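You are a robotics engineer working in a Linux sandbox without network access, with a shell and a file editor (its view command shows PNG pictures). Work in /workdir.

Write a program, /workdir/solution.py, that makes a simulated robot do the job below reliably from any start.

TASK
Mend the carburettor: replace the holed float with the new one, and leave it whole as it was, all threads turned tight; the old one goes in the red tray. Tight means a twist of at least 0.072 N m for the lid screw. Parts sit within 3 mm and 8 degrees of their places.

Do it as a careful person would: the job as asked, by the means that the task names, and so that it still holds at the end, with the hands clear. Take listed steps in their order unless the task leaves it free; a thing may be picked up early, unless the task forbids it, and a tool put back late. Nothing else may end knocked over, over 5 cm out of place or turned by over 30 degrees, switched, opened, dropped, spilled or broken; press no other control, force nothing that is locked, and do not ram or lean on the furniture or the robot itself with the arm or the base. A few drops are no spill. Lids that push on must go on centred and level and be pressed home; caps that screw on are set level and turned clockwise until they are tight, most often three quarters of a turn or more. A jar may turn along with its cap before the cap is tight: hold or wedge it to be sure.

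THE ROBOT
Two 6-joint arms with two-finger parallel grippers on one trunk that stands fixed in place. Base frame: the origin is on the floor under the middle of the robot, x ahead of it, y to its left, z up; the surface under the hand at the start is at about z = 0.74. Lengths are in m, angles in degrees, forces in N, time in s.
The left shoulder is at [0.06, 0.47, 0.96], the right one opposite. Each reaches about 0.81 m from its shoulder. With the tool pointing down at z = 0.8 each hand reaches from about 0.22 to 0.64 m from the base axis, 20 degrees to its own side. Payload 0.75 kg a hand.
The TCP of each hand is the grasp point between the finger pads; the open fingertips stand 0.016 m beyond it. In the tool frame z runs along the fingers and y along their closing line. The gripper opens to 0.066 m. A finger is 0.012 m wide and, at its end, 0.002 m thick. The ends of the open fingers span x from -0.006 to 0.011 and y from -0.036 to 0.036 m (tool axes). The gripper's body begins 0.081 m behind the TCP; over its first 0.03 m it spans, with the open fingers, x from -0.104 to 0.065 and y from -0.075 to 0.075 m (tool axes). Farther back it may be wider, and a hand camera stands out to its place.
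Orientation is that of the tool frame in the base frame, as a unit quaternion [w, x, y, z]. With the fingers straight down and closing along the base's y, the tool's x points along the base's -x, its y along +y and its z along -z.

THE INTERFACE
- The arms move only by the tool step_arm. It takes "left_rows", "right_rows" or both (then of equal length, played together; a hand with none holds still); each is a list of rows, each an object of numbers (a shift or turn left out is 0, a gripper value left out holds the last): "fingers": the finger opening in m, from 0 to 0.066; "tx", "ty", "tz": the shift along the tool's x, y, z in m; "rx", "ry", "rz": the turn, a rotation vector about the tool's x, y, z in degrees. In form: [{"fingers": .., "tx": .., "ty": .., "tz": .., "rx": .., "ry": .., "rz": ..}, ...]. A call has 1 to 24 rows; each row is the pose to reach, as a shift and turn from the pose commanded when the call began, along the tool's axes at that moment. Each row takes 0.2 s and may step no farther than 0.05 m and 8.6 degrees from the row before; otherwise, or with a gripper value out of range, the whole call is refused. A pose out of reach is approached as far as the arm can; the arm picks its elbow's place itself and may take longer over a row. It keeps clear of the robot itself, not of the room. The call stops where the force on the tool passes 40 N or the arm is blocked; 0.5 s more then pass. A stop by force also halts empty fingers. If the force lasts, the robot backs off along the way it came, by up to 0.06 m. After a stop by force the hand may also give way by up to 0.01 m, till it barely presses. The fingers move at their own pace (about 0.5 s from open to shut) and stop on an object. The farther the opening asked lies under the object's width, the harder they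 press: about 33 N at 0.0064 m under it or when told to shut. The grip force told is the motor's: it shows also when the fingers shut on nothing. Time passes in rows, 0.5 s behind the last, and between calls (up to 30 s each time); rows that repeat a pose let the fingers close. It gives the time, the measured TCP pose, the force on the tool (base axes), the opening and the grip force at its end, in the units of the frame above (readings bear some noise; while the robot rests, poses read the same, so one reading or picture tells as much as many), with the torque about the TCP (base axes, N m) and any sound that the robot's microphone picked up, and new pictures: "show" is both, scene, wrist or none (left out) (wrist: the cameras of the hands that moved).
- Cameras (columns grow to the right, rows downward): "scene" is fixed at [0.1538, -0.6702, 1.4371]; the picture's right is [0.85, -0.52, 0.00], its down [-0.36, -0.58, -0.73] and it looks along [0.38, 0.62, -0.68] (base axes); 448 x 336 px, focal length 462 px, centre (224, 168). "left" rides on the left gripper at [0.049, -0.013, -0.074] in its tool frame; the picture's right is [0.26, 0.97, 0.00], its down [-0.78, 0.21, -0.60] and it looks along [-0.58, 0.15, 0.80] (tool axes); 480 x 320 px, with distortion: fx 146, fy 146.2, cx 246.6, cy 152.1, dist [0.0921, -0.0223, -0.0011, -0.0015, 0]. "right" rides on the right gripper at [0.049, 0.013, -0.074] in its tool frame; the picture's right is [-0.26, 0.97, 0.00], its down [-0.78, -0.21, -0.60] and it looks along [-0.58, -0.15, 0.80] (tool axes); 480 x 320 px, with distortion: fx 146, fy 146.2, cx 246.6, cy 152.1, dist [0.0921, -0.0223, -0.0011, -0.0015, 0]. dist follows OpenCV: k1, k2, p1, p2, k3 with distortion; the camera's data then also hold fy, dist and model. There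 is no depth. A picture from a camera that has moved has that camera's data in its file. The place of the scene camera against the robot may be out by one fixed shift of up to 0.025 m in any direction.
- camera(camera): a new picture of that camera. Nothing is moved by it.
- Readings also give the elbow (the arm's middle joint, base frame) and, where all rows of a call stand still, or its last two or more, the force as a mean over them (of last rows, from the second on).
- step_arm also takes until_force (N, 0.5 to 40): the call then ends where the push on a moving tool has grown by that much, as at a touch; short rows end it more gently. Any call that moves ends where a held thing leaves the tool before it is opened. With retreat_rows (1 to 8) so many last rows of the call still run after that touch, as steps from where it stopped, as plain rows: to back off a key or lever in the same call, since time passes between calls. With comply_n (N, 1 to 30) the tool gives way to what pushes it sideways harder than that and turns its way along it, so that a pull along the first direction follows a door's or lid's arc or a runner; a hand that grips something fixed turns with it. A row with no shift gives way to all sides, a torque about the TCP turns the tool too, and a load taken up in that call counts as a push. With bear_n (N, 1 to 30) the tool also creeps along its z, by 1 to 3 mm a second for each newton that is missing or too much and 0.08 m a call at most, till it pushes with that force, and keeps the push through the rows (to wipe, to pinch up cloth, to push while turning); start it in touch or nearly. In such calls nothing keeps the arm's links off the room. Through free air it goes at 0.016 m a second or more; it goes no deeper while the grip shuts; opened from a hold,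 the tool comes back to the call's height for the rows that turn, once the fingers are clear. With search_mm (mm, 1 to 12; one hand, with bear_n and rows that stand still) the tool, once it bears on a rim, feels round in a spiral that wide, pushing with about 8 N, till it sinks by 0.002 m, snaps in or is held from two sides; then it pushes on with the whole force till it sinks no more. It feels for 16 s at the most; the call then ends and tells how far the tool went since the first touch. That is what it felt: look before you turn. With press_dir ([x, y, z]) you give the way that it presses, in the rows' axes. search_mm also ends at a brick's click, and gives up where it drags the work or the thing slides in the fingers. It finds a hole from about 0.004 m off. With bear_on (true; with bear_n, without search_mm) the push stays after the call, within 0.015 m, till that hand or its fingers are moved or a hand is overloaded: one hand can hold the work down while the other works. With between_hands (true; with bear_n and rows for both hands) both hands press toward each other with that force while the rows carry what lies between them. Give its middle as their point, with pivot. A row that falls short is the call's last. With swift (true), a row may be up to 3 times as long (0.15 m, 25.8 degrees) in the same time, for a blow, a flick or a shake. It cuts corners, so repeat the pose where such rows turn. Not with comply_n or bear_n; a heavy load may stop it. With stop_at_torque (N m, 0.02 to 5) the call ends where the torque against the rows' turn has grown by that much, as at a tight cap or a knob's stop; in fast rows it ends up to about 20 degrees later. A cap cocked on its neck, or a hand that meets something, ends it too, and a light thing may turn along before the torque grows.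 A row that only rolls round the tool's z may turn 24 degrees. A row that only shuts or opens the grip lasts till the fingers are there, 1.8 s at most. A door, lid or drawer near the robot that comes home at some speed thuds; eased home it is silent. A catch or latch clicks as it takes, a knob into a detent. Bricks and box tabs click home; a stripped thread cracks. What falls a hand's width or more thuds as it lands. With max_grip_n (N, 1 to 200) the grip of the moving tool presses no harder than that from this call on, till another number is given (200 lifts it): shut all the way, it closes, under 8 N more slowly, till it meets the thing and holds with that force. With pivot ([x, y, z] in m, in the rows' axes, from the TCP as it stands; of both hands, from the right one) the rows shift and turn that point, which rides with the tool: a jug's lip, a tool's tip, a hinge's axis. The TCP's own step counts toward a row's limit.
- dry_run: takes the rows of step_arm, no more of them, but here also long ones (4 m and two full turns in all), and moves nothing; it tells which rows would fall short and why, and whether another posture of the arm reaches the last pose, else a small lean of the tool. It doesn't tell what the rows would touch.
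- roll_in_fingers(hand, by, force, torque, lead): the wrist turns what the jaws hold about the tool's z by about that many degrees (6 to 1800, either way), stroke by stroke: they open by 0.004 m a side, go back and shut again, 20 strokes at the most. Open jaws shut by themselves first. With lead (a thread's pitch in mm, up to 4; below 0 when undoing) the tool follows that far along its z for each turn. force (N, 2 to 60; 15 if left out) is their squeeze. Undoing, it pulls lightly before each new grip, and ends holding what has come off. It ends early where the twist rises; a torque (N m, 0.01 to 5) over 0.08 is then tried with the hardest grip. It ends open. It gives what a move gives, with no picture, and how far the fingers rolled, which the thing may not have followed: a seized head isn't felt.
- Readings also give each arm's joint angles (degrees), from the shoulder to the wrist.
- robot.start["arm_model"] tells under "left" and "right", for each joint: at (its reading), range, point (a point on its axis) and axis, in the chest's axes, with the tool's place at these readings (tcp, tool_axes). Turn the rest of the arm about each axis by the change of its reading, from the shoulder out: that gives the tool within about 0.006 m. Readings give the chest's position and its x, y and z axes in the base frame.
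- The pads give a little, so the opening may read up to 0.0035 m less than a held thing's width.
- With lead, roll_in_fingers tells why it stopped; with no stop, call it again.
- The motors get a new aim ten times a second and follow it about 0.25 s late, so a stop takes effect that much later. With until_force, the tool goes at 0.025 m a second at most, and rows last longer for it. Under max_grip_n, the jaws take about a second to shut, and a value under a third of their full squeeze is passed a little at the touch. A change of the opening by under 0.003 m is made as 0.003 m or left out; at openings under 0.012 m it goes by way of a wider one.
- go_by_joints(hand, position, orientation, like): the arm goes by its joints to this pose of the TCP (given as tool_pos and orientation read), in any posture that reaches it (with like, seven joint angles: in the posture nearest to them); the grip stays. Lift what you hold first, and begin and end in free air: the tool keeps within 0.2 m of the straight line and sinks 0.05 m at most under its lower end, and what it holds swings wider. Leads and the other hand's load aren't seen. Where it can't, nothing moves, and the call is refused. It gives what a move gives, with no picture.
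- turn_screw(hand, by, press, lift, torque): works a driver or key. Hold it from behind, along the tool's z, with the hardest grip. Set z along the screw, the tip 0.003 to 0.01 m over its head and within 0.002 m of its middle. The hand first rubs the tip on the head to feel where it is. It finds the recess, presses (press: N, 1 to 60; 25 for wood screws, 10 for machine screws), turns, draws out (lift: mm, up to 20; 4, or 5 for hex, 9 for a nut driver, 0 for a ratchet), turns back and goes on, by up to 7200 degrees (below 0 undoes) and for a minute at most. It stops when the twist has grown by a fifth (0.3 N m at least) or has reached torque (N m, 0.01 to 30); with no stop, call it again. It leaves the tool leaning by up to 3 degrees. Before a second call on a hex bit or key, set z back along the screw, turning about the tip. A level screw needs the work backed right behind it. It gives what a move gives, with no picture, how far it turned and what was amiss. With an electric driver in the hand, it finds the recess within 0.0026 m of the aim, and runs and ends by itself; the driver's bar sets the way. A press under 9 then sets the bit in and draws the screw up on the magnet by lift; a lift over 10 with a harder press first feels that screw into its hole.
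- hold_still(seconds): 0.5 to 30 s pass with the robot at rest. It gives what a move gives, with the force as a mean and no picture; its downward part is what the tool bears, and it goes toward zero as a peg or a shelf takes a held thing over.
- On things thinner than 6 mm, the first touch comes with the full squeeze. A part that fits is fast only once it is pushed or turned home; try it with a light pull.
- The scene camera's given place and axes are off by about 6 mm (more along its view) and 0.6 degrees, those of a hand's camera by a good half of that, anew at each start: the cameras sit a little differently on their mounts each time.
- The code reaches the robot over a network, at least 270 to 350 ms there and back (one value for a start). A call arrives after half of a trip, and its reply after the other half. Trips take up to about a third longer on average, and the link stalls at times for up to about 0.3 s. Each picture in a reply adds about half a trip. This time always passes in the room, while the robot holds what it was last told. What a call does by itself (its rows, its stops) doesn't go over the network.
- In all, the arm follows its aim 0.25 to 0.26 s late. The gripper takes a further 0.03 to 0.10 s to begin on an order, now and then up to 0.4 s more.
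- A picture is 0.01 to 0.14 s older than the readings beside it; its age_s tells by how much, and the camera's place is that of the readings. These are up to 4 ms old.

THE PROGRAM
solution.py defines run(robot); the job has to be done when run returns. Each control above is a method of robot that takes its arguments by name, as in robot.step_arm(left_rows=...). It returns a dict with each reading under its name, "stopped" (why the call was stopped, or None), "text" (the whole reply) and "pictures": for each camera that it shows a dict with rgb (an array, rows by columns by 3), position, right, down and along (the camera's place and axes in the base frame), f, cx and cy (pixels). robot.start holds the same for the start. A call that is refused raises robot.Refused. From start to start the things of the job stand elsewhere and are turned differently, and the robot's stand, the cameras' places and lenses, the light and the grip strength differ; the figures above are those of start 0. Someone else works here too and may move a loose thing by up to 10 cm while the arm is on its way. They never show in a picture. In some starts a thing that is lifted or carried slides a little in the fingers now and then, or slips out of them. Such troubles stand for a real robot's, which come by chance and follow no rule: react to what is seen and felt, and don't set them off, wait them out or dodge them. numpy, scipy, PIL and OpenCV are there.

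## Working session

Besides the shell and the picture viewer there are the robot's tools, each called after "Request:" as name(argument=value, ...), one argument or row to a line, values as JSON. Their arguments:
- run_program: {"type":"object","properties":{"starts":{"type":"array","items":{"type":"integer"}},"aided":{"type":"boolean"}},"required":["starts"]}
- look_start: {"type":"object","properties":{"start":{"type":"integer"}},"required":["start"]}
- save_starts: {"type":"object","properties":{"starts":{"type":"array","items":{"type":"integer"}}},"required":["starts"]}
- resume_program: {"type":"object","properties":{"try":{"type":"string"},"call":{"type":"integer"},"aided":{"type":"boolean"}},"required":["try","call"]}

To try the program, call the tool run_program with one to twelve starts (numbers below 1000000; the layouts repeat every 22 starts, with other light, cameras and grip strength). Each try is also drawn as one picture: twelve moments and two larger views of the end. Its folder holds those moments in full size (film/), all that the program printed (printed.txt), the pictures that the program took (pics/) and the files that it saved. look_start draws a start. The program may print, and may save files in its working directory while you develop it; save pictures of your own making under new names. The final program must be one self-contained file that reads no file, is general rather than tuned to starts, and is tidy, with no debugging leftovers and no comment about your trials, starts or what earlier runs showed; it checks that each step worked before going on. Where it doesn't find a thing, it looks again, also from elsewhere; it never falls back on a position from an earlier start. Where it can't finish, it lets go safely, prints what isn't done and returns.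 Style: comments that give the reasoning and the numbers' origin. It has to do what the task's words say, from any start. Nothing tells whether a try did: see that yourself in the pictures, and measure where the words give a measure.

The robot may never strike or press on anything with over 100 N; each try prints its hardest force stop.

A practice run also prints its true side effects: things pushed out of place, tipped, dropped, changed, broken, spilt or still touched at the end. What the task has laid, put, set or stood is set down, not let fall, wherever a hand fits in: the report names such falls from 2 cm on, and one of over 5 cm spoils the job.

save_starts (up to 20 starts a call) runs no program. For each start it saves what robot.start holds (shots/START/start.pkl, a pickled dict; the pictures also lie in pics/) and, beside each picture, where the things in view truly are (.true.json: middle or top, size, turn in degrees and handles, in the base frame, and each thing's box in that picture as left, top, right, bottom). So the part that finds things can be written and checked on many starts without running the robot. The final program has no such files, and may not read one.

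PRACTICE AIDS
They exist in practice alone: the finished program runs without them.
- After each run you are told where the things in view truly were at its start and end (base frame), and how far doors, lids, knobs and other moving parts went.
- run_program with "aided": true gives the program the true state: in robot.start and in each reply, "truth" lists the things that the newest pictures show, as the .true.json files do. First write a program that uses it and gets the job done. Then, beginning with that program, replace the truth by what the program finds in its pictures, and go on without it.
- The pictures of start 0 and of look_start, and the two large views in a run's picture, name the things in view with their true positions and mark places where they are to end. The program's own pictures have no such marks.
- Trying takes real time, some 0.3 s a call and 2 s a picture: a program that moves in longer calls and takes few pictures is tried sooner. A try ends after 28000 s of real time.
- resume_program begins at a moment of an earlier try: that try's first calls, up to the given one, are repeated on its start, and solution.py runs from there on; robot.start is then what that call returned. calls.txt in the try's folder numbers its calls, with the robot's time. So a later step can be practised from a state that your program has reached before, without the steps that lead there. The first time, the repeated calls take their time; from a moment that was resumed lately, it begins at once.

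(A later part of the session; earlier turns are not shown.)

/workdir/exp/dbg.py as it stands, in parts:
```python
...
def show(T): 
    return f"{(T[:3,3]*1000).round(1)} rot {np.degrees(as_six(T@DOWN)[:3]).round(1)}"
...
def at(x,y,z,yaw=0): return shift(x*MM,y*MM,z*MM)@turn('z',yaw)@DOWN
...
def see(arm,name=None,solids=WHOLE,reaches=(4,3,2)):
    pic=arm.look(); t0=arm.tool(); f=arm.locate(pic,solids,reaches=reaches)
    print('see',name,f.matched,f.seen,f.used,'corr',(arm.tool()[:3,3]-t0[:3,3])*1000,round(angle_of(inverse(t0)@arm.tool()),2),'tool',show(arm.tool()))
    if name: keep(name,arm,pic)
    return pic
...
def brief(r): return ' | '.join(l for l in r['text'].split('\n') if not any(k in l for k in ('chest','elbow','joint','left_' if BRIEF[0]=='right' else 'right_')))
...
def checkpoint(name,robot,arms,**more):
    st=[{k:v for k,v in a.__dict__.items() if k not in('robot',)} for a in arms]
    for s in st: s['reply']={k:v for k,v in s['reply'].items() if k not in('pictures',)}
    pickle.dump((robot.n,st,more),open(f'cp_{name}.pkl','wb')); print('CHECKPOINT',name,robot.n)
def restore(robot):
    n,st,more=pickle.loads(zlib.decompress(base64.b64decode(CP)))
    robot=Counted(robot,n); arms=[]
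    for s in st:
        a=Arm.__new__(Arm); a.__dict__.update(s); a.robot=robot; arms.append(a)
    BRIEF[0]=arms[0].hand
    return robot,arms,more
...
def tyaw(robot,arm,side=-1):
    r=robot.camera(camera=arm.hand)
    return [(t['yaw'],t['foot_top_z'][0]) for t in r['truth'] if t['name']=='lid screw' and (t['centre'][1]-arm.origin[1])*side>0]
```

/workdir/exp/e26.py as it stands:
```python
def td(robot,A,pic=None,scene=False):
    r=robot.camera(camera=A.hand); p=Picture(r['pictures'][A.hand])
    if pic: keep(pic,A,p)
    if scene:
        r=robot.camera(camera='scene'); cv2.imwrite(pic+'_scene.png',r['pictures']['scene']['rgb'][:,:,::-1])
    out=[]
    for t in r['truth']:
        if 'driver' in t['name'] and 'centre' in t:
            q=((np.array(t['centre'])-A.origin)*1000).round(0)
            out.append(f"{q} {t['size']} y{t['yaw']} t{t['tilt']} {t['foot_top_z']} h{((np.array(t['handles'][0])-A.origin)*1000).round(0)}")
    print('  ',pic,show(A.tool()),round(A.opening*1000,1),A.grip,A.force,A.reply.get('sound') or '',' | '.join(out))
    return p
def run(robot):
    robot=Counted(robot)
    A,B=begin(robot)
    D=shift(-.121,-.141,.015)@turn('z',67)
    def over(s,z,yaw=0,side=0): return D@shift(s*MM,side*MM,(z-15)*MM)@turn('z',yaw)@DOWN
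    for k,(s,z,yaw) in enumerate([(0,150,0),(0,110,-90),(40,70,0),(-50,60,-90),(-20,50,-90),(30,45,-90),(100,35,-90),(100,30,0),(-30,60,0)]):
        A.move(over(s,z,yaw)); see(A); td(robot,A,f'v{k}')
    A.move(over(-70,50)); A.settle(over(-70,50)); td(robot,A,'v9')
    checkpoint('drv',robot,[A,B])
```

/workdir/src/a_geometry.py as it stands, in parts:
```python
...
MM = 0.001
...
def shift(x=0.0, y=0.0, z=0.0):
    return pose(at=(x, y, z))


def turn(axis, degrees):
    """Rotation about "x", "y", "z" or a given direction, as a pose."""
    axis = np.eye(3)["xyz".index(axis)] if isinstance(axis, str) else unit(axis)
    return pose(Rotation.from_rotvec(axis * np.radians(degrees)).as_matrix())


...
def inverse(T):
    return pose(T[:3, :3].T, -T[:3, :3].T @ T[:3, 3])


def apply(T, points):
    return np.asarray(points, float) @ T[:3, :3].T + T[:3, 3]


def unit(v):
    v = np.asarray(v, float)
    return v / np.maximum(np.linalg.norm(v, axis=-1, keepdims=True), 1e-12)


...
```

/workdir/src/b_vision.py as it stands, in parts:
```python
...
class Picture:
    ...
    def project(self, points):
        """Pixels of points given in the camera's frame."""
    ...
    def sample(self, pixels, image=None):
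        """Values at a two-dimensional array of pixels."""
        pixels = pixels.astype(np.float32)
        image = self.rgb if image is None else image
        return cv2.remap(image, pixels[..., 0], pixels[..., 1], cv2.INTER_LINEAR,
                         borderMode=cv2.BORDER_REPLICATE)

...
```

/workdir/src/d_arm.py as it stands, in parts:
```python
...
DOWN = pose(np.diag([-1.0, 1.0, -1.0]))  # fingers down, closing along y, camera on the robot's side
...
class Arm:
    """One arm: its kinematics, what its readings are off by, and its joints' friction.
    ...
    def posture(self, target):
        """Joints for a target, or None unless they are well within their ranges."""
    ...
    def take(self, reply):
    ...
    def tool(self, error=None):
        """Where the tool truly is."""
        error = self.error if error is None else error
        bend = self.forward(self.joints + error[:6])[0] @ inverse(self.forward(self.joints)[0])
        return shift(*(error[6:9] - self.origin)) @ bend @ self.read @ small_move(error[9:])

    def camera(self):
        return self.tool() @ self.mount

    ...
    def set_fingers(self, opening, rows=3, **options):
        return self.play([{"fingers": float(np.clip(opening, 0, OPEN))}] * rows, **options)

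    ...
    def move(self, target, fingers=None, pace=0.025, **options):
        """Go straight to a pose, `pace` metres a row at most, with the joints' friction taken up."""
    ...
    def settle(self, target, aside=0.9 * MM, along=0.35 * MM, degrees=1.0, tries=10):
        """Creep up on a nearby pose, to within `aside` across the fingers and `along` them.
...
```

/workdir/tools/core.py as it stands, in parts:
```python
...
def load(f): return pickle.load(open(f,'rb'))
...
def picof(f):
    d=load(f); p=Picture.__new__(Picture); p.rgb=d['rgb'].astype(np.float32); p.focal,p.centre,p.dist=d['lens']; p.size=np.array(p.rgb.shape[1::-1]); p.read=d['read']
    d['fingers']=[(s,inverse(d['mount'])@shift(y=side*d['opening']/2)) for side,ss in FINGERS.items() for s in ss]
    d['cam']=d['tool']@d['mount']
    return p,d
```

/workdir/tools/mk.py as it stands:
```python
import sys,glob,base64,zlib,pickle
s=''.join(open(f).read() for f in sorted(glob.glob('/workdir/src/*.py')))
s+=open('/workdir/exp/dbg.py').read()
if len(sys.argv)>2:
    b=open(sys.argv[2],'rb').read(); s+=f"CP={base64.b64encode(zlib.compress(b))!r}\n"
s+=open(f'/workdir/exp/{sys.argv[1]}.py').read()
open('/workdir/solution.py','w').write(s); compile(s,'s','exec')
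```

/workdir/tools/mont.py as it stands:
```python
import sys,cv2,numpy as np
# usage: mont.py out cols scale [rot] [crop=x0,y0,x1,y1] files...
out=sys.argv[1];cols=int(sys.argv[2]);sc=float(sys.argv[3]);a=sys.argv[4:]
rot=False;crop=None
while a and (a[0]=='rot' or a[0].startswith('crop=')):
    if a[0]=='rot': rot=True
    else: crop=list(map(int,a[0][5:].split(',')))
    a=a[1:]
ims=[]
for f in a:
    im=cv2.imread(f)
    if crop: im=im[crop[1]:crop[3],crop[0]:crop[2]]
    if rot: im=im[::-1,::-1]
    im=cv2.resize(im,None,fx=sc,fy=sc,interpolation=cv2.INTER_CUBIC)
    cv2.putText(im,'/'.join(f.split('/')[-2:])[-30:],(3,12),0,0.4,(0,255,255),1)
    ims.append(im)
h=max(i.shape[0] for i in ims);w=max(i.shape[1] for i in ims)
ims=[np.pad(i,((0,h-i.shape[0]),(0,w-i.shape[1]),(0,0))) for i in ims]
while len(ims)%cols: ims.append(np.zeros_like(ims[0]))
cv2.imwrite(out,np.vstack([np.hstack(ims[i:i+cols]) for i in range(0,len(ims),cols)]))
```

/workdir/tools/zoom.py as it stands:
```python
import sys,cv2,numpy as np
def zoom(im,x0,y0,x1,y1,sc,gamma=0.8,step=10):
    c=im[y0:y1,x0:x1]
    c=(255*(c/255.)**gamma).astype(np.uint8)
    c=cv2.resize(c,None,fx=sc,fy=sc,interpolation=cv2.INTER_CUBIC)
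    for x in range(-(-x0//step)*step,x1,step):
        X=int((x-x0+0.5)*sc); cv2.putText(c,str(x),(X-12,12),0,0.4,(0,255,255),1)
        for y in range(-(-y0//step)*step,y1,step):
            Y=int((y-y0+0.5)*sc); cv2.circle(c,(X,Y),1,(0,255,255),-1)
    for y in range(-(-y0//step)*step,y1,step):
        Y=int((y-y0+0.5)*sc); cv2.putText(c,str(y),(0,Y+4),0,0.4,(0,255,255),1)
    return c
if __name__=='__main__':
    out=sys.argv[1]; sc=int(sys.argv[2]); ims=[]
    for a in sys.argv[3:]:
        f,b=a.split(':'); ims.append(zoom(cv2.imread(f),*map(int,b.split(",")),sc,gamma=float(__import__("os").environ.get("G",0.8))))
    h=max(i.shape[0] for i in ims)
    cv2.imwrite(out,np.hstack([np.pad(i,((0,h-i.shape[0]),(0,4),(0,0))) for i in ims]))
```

View /workdir/view/m.png

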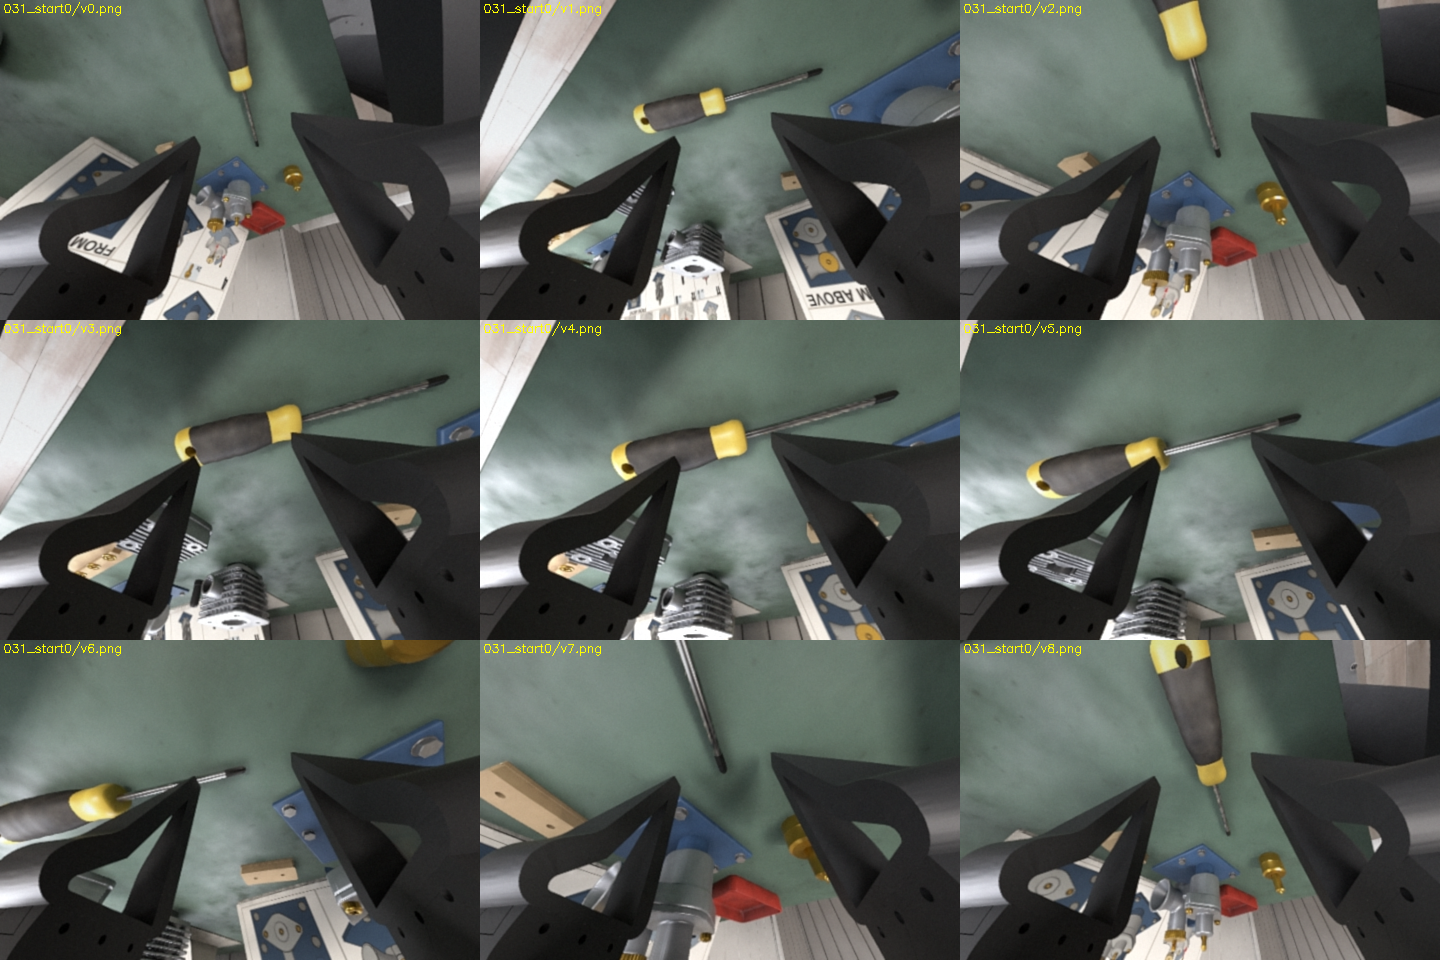

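```bash
cd /workdir && sed -n '1,/^    return p/p' exp/e26.py > exp/sd.py; cat exp/sd.py > exp/e27.py; cat >> exp/e27.py <<'EOF'
def run(robot):
    robot,(A,B),_=restore(robot)
    D=shift(-.121,-.141,.015)@turn('z',67)
    def over(s,z,yaw=0,side=0): return D@shift(s*MM,side*MM,(z-15)*MM)@turn('z',yaw)@DOWN@shift(x=-2*MM)
    A.move(over(-72,21),fingers=.05,pace=.006); A.settle(over(-72,21),1.5*MM,1*MM); td(robot,A,'w0')
    A.set_fingers(0,6,max_grip_n=8); td(robot,A,'w1')
    checkpoint('pinch',robot,[A,B])
    for z in (40,70,110,150,190,220):
        s=-72+172-np.sqrt(max(172**2-(z-21)**2,0))
        A.move(over(-72+.6*(s+72),z),pace=.008); td(robot,A,f'x{z}',True)
    A.set_fingers(0,4,max_grip_n=4); td(robot,A,'y0',True)
    A.set_fingers(0,4,max_grip_n=200); td(robot,A,'y1',True)
    checkpoint('hang',robot,[A,B])
EOF
python tools/mk.py e27 runs/031_start0/cp_drv.pkl
cat > tools/t4.py <<'EOF'
exec(open('/workdir/tools/core.py').read())
class R: pass
r=R(); r.start=load('/workdir/shots/0/start.pkl')
arms={h:Arm(r,h) for h in('left','right')}
for c in [(.433,-.14),(.483,-.09),(.483,.06),(.433,-.04),(.483,-.19),(.533,-.19),(.433,-.09),(.483,-.14),(.433,.01)]:
    line=[]
    for sy in(-.031,.031):
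        for L in (.135,.172):
            best=[]
            for h,A in arms.items():
                A.origin=np.r_[c,.74]; b=np.r_[c[0],c[1]+sy]-A.pivots[0,:2]; yaw=np.degrees(np.arctan2(b[1],b[0]))
                for lean in np.arange(0,40,.5):
                    if A.posture(shift(0,sy,.080)@turn('z',yaw)@turn('y',-lean)@DOWN@shift(z=-L)) is not None: best.append((lean,h[0])); break
            line.append(min(best))
    print(c,[f'{h}{l}' for l,h in line])
EOF
python tools/t4.py
```

```text
(0.433, -0.14) ['r0.0', 'r0.0', 'r0.0', 'r0.0']
(0.483, -0.09) ['r0.0', 'r0.0', 'r3.0', 'r5.0']
(0.483, 0.06) ['l6.5', 'l8.0', 'l0.0', 'l1.5']
(0.433, -0.04) ['r0.0', 'r0.0', 'r3.5', 'r5.5']
(0.483, -0.19) ['r0.0', 'r0.0', 'r0.0', 'r0.0']
(0.533, -0.19) ['r0.0', 'r0.0', 'r0.0', 'r1.5']
(0.433, -0.09) ['r0.0', 'r0.0', 'r0.0', 'r0.0']
(0.483, -0.14) ['r0.0', 'r0.0', 'r0.0', 'r0.0']
(0.433, 0.01) ['r2.0', 'r4.0', 'l0.0', 'l2.0']
```

Request:
resume_program(
  try="031_start0",
  call=44,
  aided=true,
)

```text
start 0: the program ran to its end; ended at 95 s after 28 calls; force stops 0; side effects: cb driver is still touched; picture: runs/032_start0/film.png
truly, at the start (base frame, m): new float middle [0.333, -0.094, 0.766], turned -22.0 degrees; float chamber lid middle [0.433, -0.14, 0.821], turned -90.0 degrees; lid screw middle [0.433, -0.171, 0.806], turned -90.0 degrees; red tray top [0.479, 0.005, 0.744], turned -81.0 degrees; red tray middle [0.479, 0.005, 0.751], turned 99.0 degrees; cross screwdriver middle [0.312, -0.281, 0.755], turned 67.0 degrees; screw block middle [0.494, -0.257, 0.746], turned -110.0 degrees; carburettor leaflet middle [0.652, -0.156, 0.873], turned -89.0 degrees; finned head middle [0.348, -0.5, 0.755], turned -90.0 degrees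; new barrel middle [0.506, -0.515, 0.778], turned -90.0 degrees
truly, at the end (base frame, m): new float middle [0.333, -0.094, 0.766], turned -22.0 degrees; float chamber lid middle [0.433, -0.14, 0.821], turned -90.0 degrees; lid screw middle [0.433, -0.171, 0.806], turned -90.0 degrees; red tray top [0.479, 0.005, 0.744], turned -81.0 degrees; cross screwdriver middle [0.319, -0.272, 0.88], turned -113.0 degrees; screw block middle [0.494, -0.257, 0.746], turned -110.0 degrees; carburettor leaflet middle [0.652, -0.156, 0.873], turned -89.0 degrees; red tray middle [0.479, 0.005, 0.751], turned 99.0 degrees; new barrel middle [0.506, -0.515, 0.778], turned -90.0 degrees
   w0 [-148.2 -204.1   20.3] rot [ 0.1  0.1 67.5] 49.9 0.0 [-3.4 -1.   2.1]  [-121. -141.   15.] [0.204, 0.034, 0.031] y67.0 t0 [0.74, 0.771] h[-143. -193.   15.]
   w1 [-148.1 -204.    20.4] rot [-0.1 -0.  67.4] 32.3 8.4 [-2.45 -2.32  1.33]  [-121. -141.   15.] [0.204, 0.034, 0.031] y68.0 t1 [0.74, 0.771] h[-142. -194.   15.]
CHECKPOINT pinch 48
   x40 [-144.7 -203.    41.9] rot [ 0.3 -0.7 67. ] 32.3 8.4 [ 0.3  0.2 -5.1]  [-117. -140.   38.] [0.204, 0.034, 0.031] y68.0 t1 [0.761, 0.794] h[-138. -193.   37.]
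   x70 [-145.4 -202.5   71.3] rot [-0.2 -0.1 66.9] 32.3 9.1 [ 0.4 -1.2 -5.5]  [-118. -140.   66.] [0.204, 0.034, 0.031] y68.0 t1 [0.791, 0.822] h[-139. -193.   66.]
   x110 [-142.2 -191.8  110.5] rot [ 0.2  0.  67. ] 32.3 8.6 [-0.1 -1.2 -4.5]  [-114. -129.  106.] [0.204, 0.034, 0.031] y68.0 t1 [0.831, 0.862] h[-135. -182.  106.]
   x150 [-135.5 -173.2  149.8] rot [-0.1  0.1 67.1] 32.0 7.7 [-0.3 -1.9 -5.6]  [-107. -111.  142.] [0.204, 0.034, 0.031] y68.0 t5 [0.858, 0.905] h[-128. -163.  145.]
   x190 [-117.  -128.3  188.4] rot [ 0.   0.6 67.1] 32.0 7.2 [-3.9 -4.5 -1.5]  [-89. -66. 179.] [0.204, 0.034, 0.031] y68.0 t6 [0.895, 0.944] h[-110. -118.  183.]
   x220 [-107.7 -111.2  217.1] rot [-0.4  0.4 66.8] 32.0 7.6 [-4.  -3.3 -2. ]  [-80. -49. 207.] [0.204, 0.034, 0.031] y68.0 t6 [0.922, 0.973] h[-101. -101.  212.]
   y0 [-107.4 -111.   217.1] rot [-0.6  0.5 66.8] 31.7 2.3 [-2.77 -3.19 -1.63]  [-113. -131.  140.] [0.204, 0.034, 0.031] y-113.0 t110 [0.778, 0.982] h[-106. -114.  193.]
   y1 [-107.6 -111.1  216.9] rot [-0.5  0.7 66.8] 31.0 30.6 [-3.47 -3.8  -2.26]  [-114. -132.  140.] [0.204, 0.034, 0.031] y-113.0 t110 [0.778, 0.982] h[-106. -114.  193.]
CHECKPOINT hang 72
```

```bash
cd /workdir && cut -c1-220 runs/032_start0/printed.txt | tail -22; python tools/mont.py view/m.png 4 1 runs/032_start0/{w1,x70,x150,y1,x70_scene,x150_scene,x220_scene,y1_scene}.png
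```

```text
   w0 [-148.2 -204.1   20.3] rot [ 0.1  0.1 67.5] 49.9 0.0 [-3.4 -1.   2.1]  [-121. -141.   15.] [0.204, 0.034, 0.031] y67.0 t0 [0.74, 0.771] h[-143. -193.   15.]
   w1 [-148.1 -204.    20.4] rot [-0.1 -0.  67.4] 32.3 8.4 [-2.45 -2.32  1.33]  [-121. -141.   15.] [0.204, 0.034, 0.031] y68.0 t1 [0.74, 0.771] h[-142. -194.   15.]
CHECKPOINT pinch 48
   x40 [-144.7 -203.    41.9] rot [ 0.3 -0.7 67. ] 32.3 8.4 [ 0.3  0.2 -5.1]  [-117. -140.   38.] [0.204, 0.034, 0.031] y68.0 t1 [0.761, 0.794] h[-138. -193.   37.]
   x70 [-145.4 -202.5   71.3] rot [-0.2 -0.1 66.9] 32.3 9.1 [ 0.4 -1.2 -5.5]  [-118. -140.   66.] [0.204, 0.034, 0.031] y68.0 t1 [0.791, 0.822] h[-139. -193.   66.]
   x110 [-142.2 -191.8  110.5] rot [ 0.2  0.  67. ] 32.3 8.6 [-0.1 -1.2 -4.5]  [-114. -129.  106.] [0.204, 0.034, 0.031] y68.0 t1 [0.831, 0.862] h[-135. -182.  106.]
   x150 [-135.5 -173.2  149.8] rot [-0.1  0.1 67.1] 32.0 7.7 [-0.3 -1.9 -5.6]  [-107. -111.  142.] [0.204, 0.034, 0.031] y68.0 t5 [0.858, 0.905] h[-128. -163.  145.]
   x190 [-117.  -128.3  188.4] rot [ 0.   0.6 67.1] 32.0 7.2 [-3.9 -4.5 -1.5]  [-89. -66. 179.] [0.204, 0.034, 0.031] y68.0 t6 [0.895, 0.944] h[-110. -118.  183.]
   x220 [-107.7 -111.2  217.1] rot [-0.4  0.4 66.8] 32.0 7.6 [-4.  -3.3 -2. ]  [-80. -49. 207.] [0.204, 0.034, 0.031] y68.0 t6 [0.922, 0.973] h[-101. -101.  212.]
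   y0 [-107.4 -111.   217.1] rot [-0.6  0.5 66.8] 31.7 2.3 [-2.77 -3.19 -1.63]  [-113. -131.  140.] [0.204, 0.034, 0.031] y-113.0 t110 [0.778, 0.982] h[-106. -114.  193.]
   y1 [-107.6 -111.1  216.9] rot [-0.5  0.7 66.8] 31.0 30.6 [-3.47 -3.8  -2.26]  [-114. -132.  140.] [0.204, 0.034, 0.031] y-113.0 t110 [0.778, 0.982] h[-106. -114.  193.]
CHECKPOINT hang 72
```

View /workdir/view/m.png

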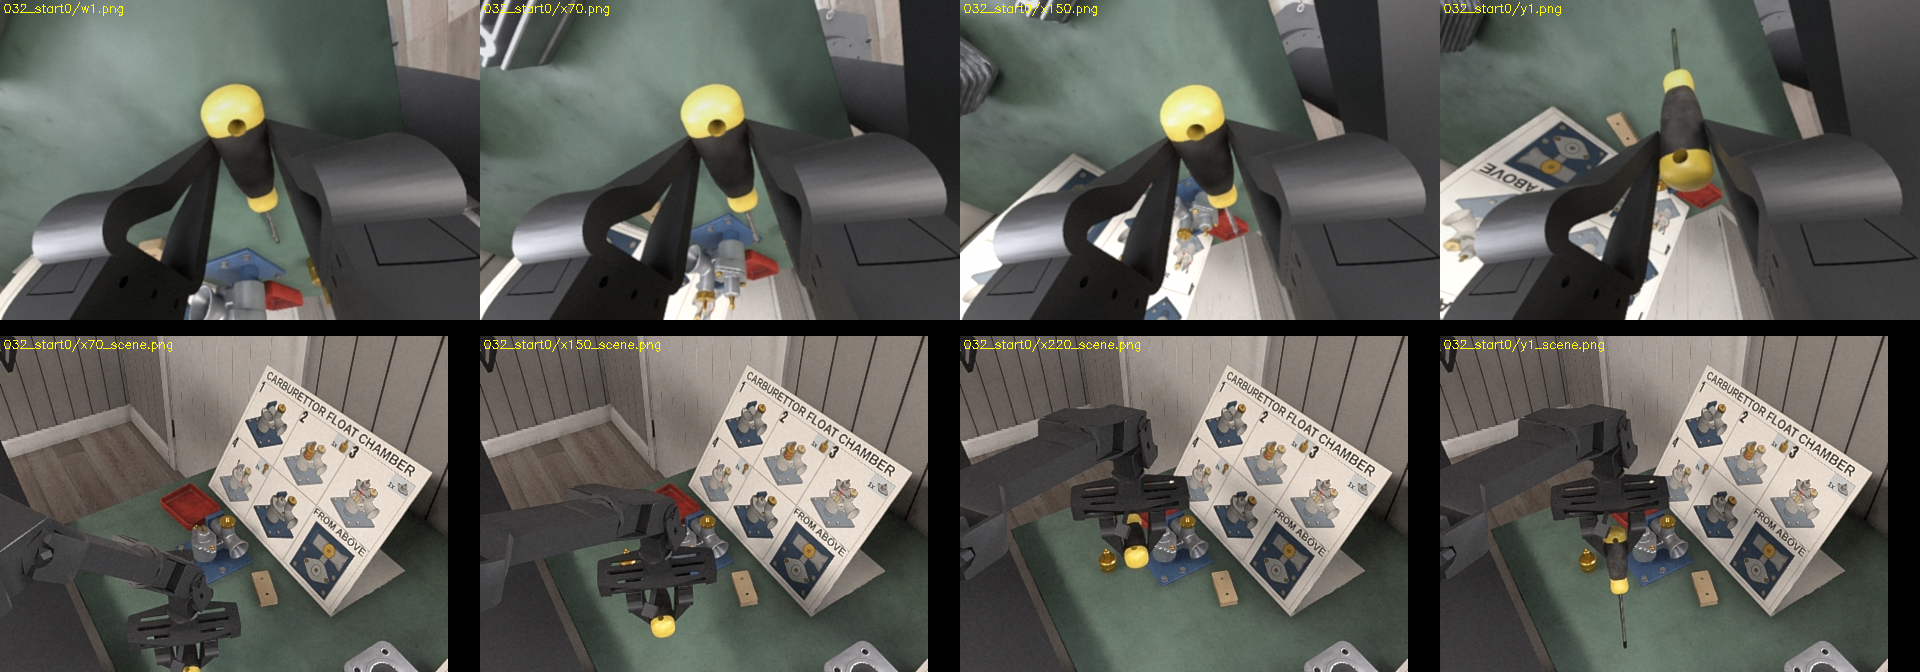

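```bash
cd /workdir && cat exp/sd.py > exp/e28.py; cat >> exp/e28.py <<'EOF'
def true_tip(robot,A):
    r=robot.camera(camera=A.hand)
    t=[t for t in r['truth'] if 'driver' in t['name'] and 'centre' in t][0]
    c=np.array(t['centre'])-A.origin; h=np.array(t['handles'][0])-A.origin
    y,k=np.radians([t['yaw'],t['tilt']]); u=unit(c-h)
    tip=c+.102*u; tip[2]=t['foot_top_z'][0]-.74
    print('   tip',tip*1000,'in hand',apply(inverse(A.tool()),tip)*1000,'handle',apply(inverse(A.tool()),h)*1000)
    return apply(inverse(A.tool()),tip)
def run(robot):
    robot,(A,B),_=restore(robot)
    D=shift(-.121,-.141,0)@turn('z',67); G=np.array([0,0,.006])
    A.set_fingers(0,2,max_grip_n=15); see(A)
    for k in range(3):
        tip=true_tip(robot,A); td(robot,A,f'a{k}')
        if abs(tip[0])<.002: break
        L=np.linalg.norm(tip-G); phi=np.arctan2(tip[0]-G[0],tip[2]-G[2])
        def P(phi,h): return D@shift(x=L*np.sin(phi),z=L*np.cos(phi)+h)@DOWN@shift(*-G)
        A.move(P(phi,.008)); A.move(P(phi,-.006),pace=.003); print('down',A.force,show(A.tool()))
        for f in np.linspace(phi,0,int(abs(np.degrees(phi))/7)+2)[1:]:
            A.move(P(f,-.006),pace=.005); print('   ',A.force,show(A.tool()))
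        A.move(P(0,.02),pace=.005)
    A.set_fingers(0,2,max_grip_n=200); tip=true_tip(robot,A); td(robot,A,'b',True)
    checkpoint('inline',robot,[A,B])
    T=lambda h:at(0,-31,74+h,50)@shift(*-tip)
    A.move(shift(z=.09)@A.tool()); A.move(T(35)); see(A,'c1'); A.move(T(8)); see(A,'c2'); A.settle(T(6),.8*MM,1*MM); td(robot,A,'c3',True);true_tip(robot,A); print(tyaw(robot,A))
    checkpoint('above',robot,[A,B])
    r=robot.turn_screw(hand='right',by=-90,press=10,lift=4); A.take(r); print(brief(r)); td(robot,A,'c4',True);true_tip(robot,A); print(tyaw(robot,A))
    r=robot.turn_screw(hand='right',by=360,press=10,lift=4,torque=.09); A.take(r); print(brief(r)); td(robot,A,'c5',True);true_tip(robot,A); print(tyaw(robot,A))
EOF
python tools/mk.py e28 runs/032_start0/cp_hang.pkl
```

```text
(no output)
```

Request:
resume_program(
  try="032_start0",
  call=72,
  aided=true,
)

```text
start 0: the program ran to its end; ended at 196 s after 46 calls; force stops 0; side effects: cb driver is still touched; picture: runs/033_start0/film.png
truly, at the start (base frame, m): new float middle [0.333, -0.094, 0.766], turned -22.0 degrees; float chamber lid middle [0.433, -0.14, 0.821], turned -90.0 degrees; lid screw middle [0.433, -0.171, 0.806], turned -90.0 degrees; red tray top [0.479, 0.005, 0.744], turned -81.0 degrees; red tray middle [0.479, 0.005, 0.751], turned 99.0 degrees; cross screwdriver middle [0.312, -0.281, 0.755], turned 67.0 degrees; screw block middle [0.494, -0.257, 0.746], turned -110.0 degrees; carburettor leaflet middle [0.652, -0.156, 0.873], turned -89.0 degrees; finned head middle [0.348, -0.5, 0.755], turned -90.0 degrees; new barrel middle [0.506, -0.515, 0.778], turned -90.0 degrees
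truly, at the end (base frame, m): new float middle [0.333, -0.094, 0.766], turned -22.0 degrees; float chamber lid middle [0.433, -0.14, 0.821], turned -90.0 degrees; lid screw middle [0.433, -0.109, 0.806], turned -90.0 degrees; lid screw middle [0.433, -0.171, 0.806], turned -90.0 degrees; red tray top [0.479, 0.005, 0.744], turned -81.0 degrees; cross screwdriver middle [0.497, -0.15, 0.865], turned 32.0 degrees; screw block middle [0.494, -0.257, 0.746], turned -110.0 degrees; carburettor leaflet middle [0.652, -0.156, 0.873], turned -89.0 degrees; red tray middle [0.479, 0.005, 0.751], turned 99.0 degrees; new barrel middle [0.506, -0.515, 0.778], turned -90.0 degrees
. ] 31.4 17.0 [-0.7  0.3 -3.9]  [-123. -148.  114.] [0.204, 0.034, 0.031] y-132.0 t95 [0.751, 0.957] h[-120. -145.  171.]
down [ 2.3  2.1 12.7] [-117.2 -131.1  183.2] rot [ 0.7 -0.6 66.5]
    [2.9 4.5 8.1] [-122.1 -139.   184.1] rot [ 0.1 -1.  67. ]
   tip [-127.45 -154.45   17.  ] in hand [  8.03   2.05 185.48] handle [-1.18 -2.57 26.36]
   a2 [-121.7 -145.8  202.4] rot [-0.4  0.6 67.2] 31.4 16.7 [-1.8  0.3 -4.7]  [-122. -149.  120.] [0.204, 0.034, 0.031] y-137.0 t94 [0.757, 0.963] h[-119. -146.  176.]
down [ 2.4  2.1 11.5] [-114.4 -128.5  183.2] rot [ 0.4 -0.8 66.9]
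    [3.  3.9 9.8] [-121.4 -139.   184.2] rot [ 0.4 -1.5 66.7]
   tip [-128.46 -149.82   18.  ] in hand [  2.29   2.91 184.89] handle [-0.94 -3.26 25.79]
   b [-123.1 -146.2  202.8] rot [-0.4  1.  67.2] 31.0 32.2 [-0.88  0.15 -4.23]  [-123. -148.  121.] [0.204, 0.034, 0.031] y-140.0 t94 [0.758, 0.964] h[-120. -147.  177.]
CHECKPOINT inline 96
see c1 105 127 True corr [ 0.59  0.31 -0.25] 0.18 tool [  5.9 -31.1 289.6] rot [-0.3  0.9 50.3]
see c2 113 137 True corr [ 0.14 -0.15 -0.07] 0.05 tool [  5.6 -29.  261. ] rot [-0.3  0.3 49.5]
   c3 [  3.6 -30.8 264.3] rot [-0.2 -0.4 50.1] 31.0 32.2 [7.1 6.5 1.6]  [  3. -31. 181.] [0.204, 0.034, 0.031] y-158.0 t92 [0.818, 1.023] h[  5. -30. 237.]
   tip [ -0.64 -32.82  78.  ] in hand [  5.1    3.06 186.23] handle [-1.41 -0.42 27.28]
[]
CHECKPOINT above 108
time: 162.6 | right_tool_pos: [0.4157, -0.1805, 0.9684] | right_orientation: [0.299, -0.408, 0.857, -0.096] | right_ft_force: [-0.6, -1.4, -4.8] | right_wrist_torque: [0.06, -0.04, 0.01] | right_gripper_width: 0.031 | right_grasp_force: 32.3 | turned: 0.0 | stopped: the bit has slid off the head
   c4 [-24.6 -43.2 226.4] rot [ -8.3 -35.1  48.5] 31.0 32.3 [-0.6 -1.4 -4.8]  [ 22. -33. 158.] [0.204, 0.034, 0.031] y11.0 t62 [0.801, 0.996] h[ -8. -39. 206.]
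   tip [ 75.76 -22.25  61.  ] in hand [  8.41   6.87 194.34] handle [-2.29 -0.82 26.57]
[(-90.0, 0.799)]
time: 193.4 | right_tool_pos: [0.4284, -0.1694, 0.9032] | right_orientation: [0.556, -0.473, 0.683, 0.022] | right_ft_force: [4.2, 1.8, -5.3] | right_wrist_torque: [0.05, -0.03, 0.05] | right_gripper_width: 0.031 | right_grasp_force: 32.0 | turned: 0.0 | stopped: the bit has slid off the head
   c5 [ -0.8 -52.8 158.9] rot [ -1.1 -69.3  57.7] 31.0 32.0 [ 4.2  1.8 -5.3]  [ 64. -10. 125.] [0.204, 0.034, 0.031] y32.0 t34 [0.801, 0.929] h[ 21. -37. 150.]
   tip [141.5   38.66  61.  ] in hand [ 15.38  13.81 194.38] handle [-3.48  0.09 28.19]
[(-90.0, 0.799)]
```

```bash
cd /workdir && cut -c1-600 runs/033_start0/printed.txt | sed 's/\[0.204, 0.034, 0.031\]//' | head -40
```

```text
see None 8 93 False corr [0. 0. 0.] 0.0 tool [-107.5 -110.8  217.4] rot [-0.5  0.6 66.6]
   tip [-101.21 -104.42   32.  ] in hand [-10.78  -2.85 185.23] handle [-2.46 -2.8  26.33]
   a0 [-107.5 -110.8  217.4] rot [-0.5  0.6 66.6] 31.4 17.8 [-2.33 -2.86 -1.51]  [-103. -108.  134.]  y67.0 t89 [0.772, 0.977] h[-104. -110.  191.]
down [-0.1  1.6 15.8] [-122.7 -148.6  185.2] rot [ 0.5 -1.1 67. ]
    [-2.  -1.9 17.5] [-118.7 -138.1  184.5] rot [-0.1 -1.1 67.7]
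   tip [-128.35 -153.35   11.  ] in hand [  5.82   0.   186.17] handle [-1.32 -3.11 25.92]
   a1 [-122.9 -144.5  197. ] rot [-0.4  1.5 67. ] 31.4 17.0 [-0.7  0.3 -3.9]  [-123. -148.  114.]  y-132.0 t95 [0.751, 0.957] h[-120. -145.  171.]
down [ 2.3  2.1 12.7] [-117.2 -131.1  183.2] rot [ 0.7 -0.6 66.5]
    [2.9 4.5 8.1] [-122.1 -139.   184.1] rot [ 0.1 -1.  67. ]
   tip [-127.45 -154.45   17.  ] in hand [  8.03   2.05 185.48] handle [-1.18 -2.57 26.36]
   a2 [-121.7 -145.8  202.4] rot [-0.4  0.6 67.2] 31.4 16.7 [-1.8  0.3 -4.7]  [-122. -149.  120.]  y-137.0 t94 [0.757, 0.963] h[-119. -146.  176.]
down [ 2.4  2.1 11.5] [-114.4 -128.5  183.2] rot [ 0.4 -0.8 66.9]
    [3.  3.9 9.8] [-121.4 -139.   184.2] rot [ 0.4 -1.5 66.7]
   tip [-128.46 -149.82   18.  ] in hand [  2.29   2.91 184.89] handle [-0.94 -3.26 25.79]
   b [-123.1 -146.2  202.8] rot [-0.4  1.  67.2] 31.0 32.2 [-0.88  0.15 -4.23]  [-123. -148.  121.]  y-140.0 t94 [0.758, 0.964] h[-120. -147.  177.]
CHECKPOINT inline 96
see c1 105 127 True corr [ 0.59  0.31 -0.25] 0.18 tool [  5.9 -31.1 289.6] rot [-0.3  0.9 50.3]
see c2 113 137 True corr [ 0.14 -0.15 -0.07] 0.05 tool [  5.6 -29.  261. ] rot [-0.3  0.3 49.5]
   c3 [  3.6 -30.8 264.3] rot [-0.2 -0.4 50.1] 31.0 32.2 [7.1 6.5 1.6]  [  3. -31. 181.]  y-158.0 t92 [0.818, 1.023] h[  5. -30. 237.]
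   tip [ -0.64 -32.82  78.  ] in hand [  5.1    3.06 186.23] handle [-1.41 -0.42 27.28]
[]
CHECKPOINT above 108
time: 162.6 | right_tool_pos: [0.4157, -0.1805, 0.9684] | right_orientation: [0.299, -0.408, 0.857, -0.096] | right_ft_force: [-0.6, -1.4, -4.8] | right_wrist_torque: [0.06, -0.04, 0.01] | right_gripper_width: 0.031 | right_grasp_force: 32.3 | turned: 0.0 | stopped: the bit has slid off the head
   c4 [-24.6 -43.2 226.4] rot [ -8.3 -35.1  48.5] 31.0 32.3 [-0.6 -1.4 -4.8]  [ 22. -33. 158.]  y11.0 t62 [0.801, 0.996] h[ -8. -39. 206.]
   tip [ 75.76 -22.25  61.  ] in hand [  8.41   6.87 194.34] handle [-2.29 -0.82 26.57]
[(-90.0, 0.799)]
time: 193.4 | right_tool_pos: [0.4284, -0.1694, 0.9032] | right_orientation: [0.556, -0.473, 0.683, 0.022] | right_ft_force: [4.2, 1.8, -5.3] | right_wrist_torque: [0.05, -0.03, 0.05] | right_gripper_width: 0.031 | right_grasp_force: 32.0 | turned: 0.0 | stopped: the bit has slid off the head
   c5 [ -0.8 -52.8 158.9] rot [ -1.1 -69.3  57.7] 31.0 32.0 [ 4.2  1.8 -5.3]  [ 64. -10. 125.]  y32.0 t34 [0.801, 0.929] h[ 21. -37. 150.]
   tip [141.5   38.66  61.  ] in hand [ 15.38  13.81 194.38] handle [-3.48  0.09 28.19]
[(-90.0, 0.799)]
```

```bash
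cd /workdir && python tools/mont.py view/m.png 4 1 runs/033_start0/{b,c3,c4,c5,b_scene,c3_scene,c4_scene,c5_scene}.png; python tools/zoom.py view/z.png 8 runs/033_start0/c3.png:215,55,275,130 runs/033_start0/c2.png:215,55,275,130 runs/033_start0/b.png:215,55,275,130; ls runs/033_start0/film | head -20
```

```text
00_63s.png
01_75s.png
02_82s.png
03_95s.png
04_102s.png
05_109s.png
06_123s.png
07_128s.png
08_140s.png
09_163s.png
10_193s.png
11_196s.png
```

View /workdir/view/m.png

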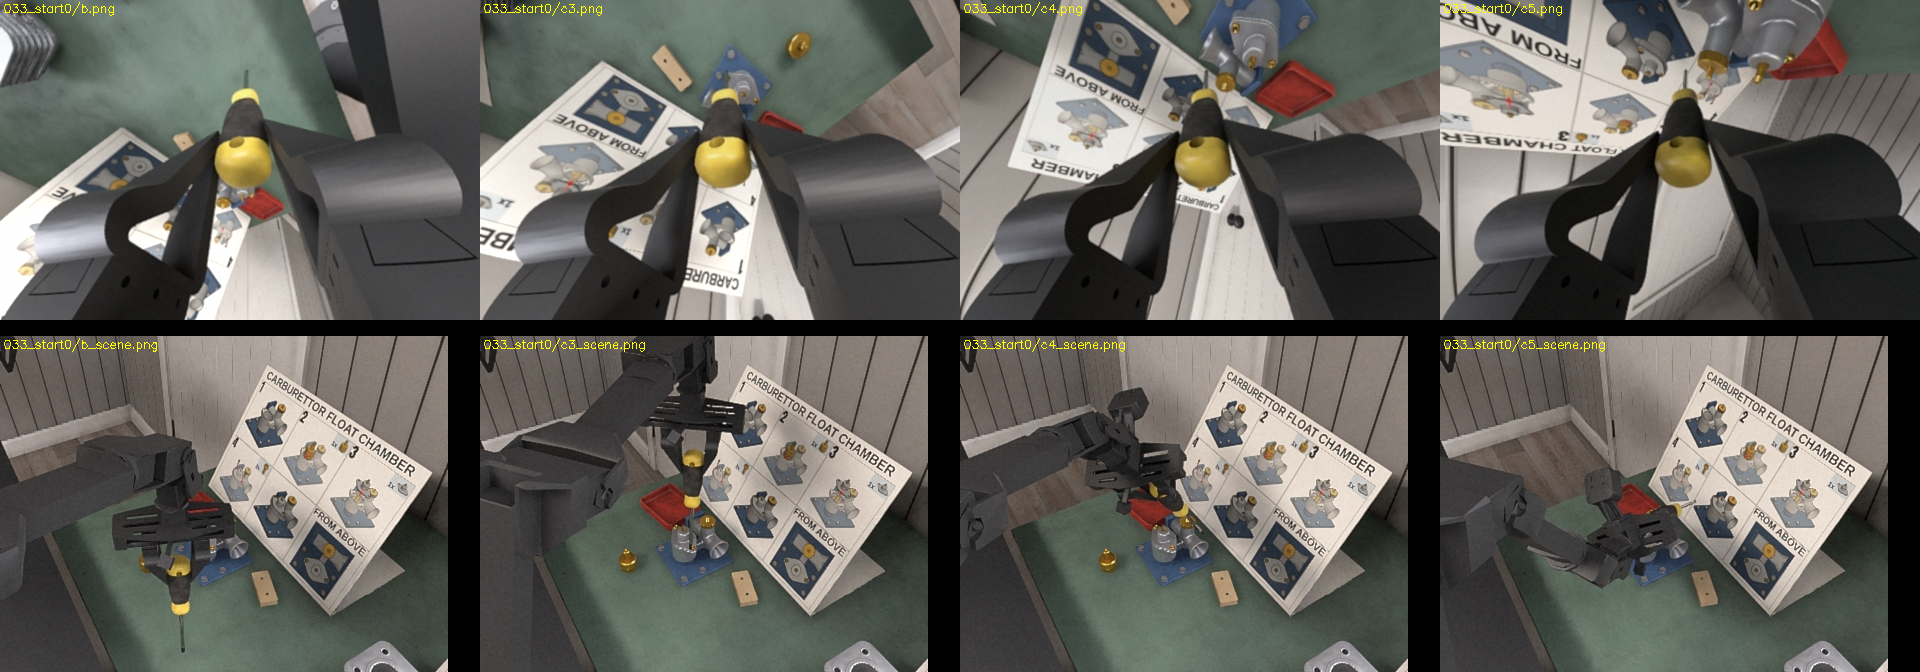

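View /workdir/view/z.png

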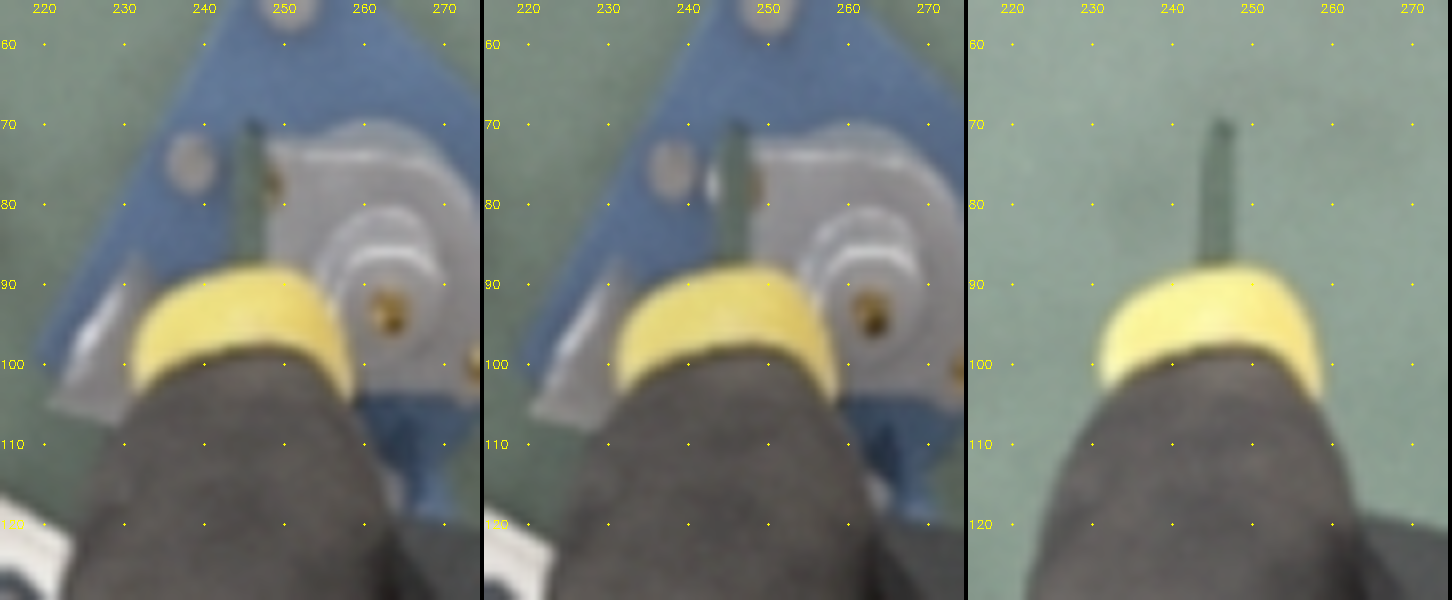

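```bash
cd /workdir && cat > tools/t5.py <<'EOF'
exec(open('/workdir/tools/core.py').read())
D=shift(-.121,-.141,.0155)@turn('z',67)
ims=[]
for n in 'v1 v3 v4 v5'.split():
    p,d=picof(f'runs/031_start0/{n}.pkl'); C=inverse(d['cam'])@D
    sc=7
    X,Y=np.meshgrid(np.arange(-112,112,1/sc),np.arange(22,-22,-1/sc))
    # plane through the axis, facing the camera
    c=inverse(C)[:3,3]; w=unit(np.cross([1,0,0],c)); w*=np.sign(w[1])
    P=X[...,None]*MM*np.array([1,0,0])+Y[...,None]*MM*w
    im=p.sample(p.project(apply(C,P)))[:,:,::-1].astype(np.uint8).copy()
    for x in range(-110,111,10):
        cv2.putText(im,str(x),(int((x+112)*sc)-12,12),0,.4,(0,255,255))
        for y in range(-20,21,5): cv2.circle(im,(int((x+112)*sc),int((22-y)*sc)),1,(0,0,255),-1)
    ims.append(im)
cv2.imwrite('view/z.png',np.vstack(ims))
EOF
python tools/t5.py
```

```text
(no output)
```

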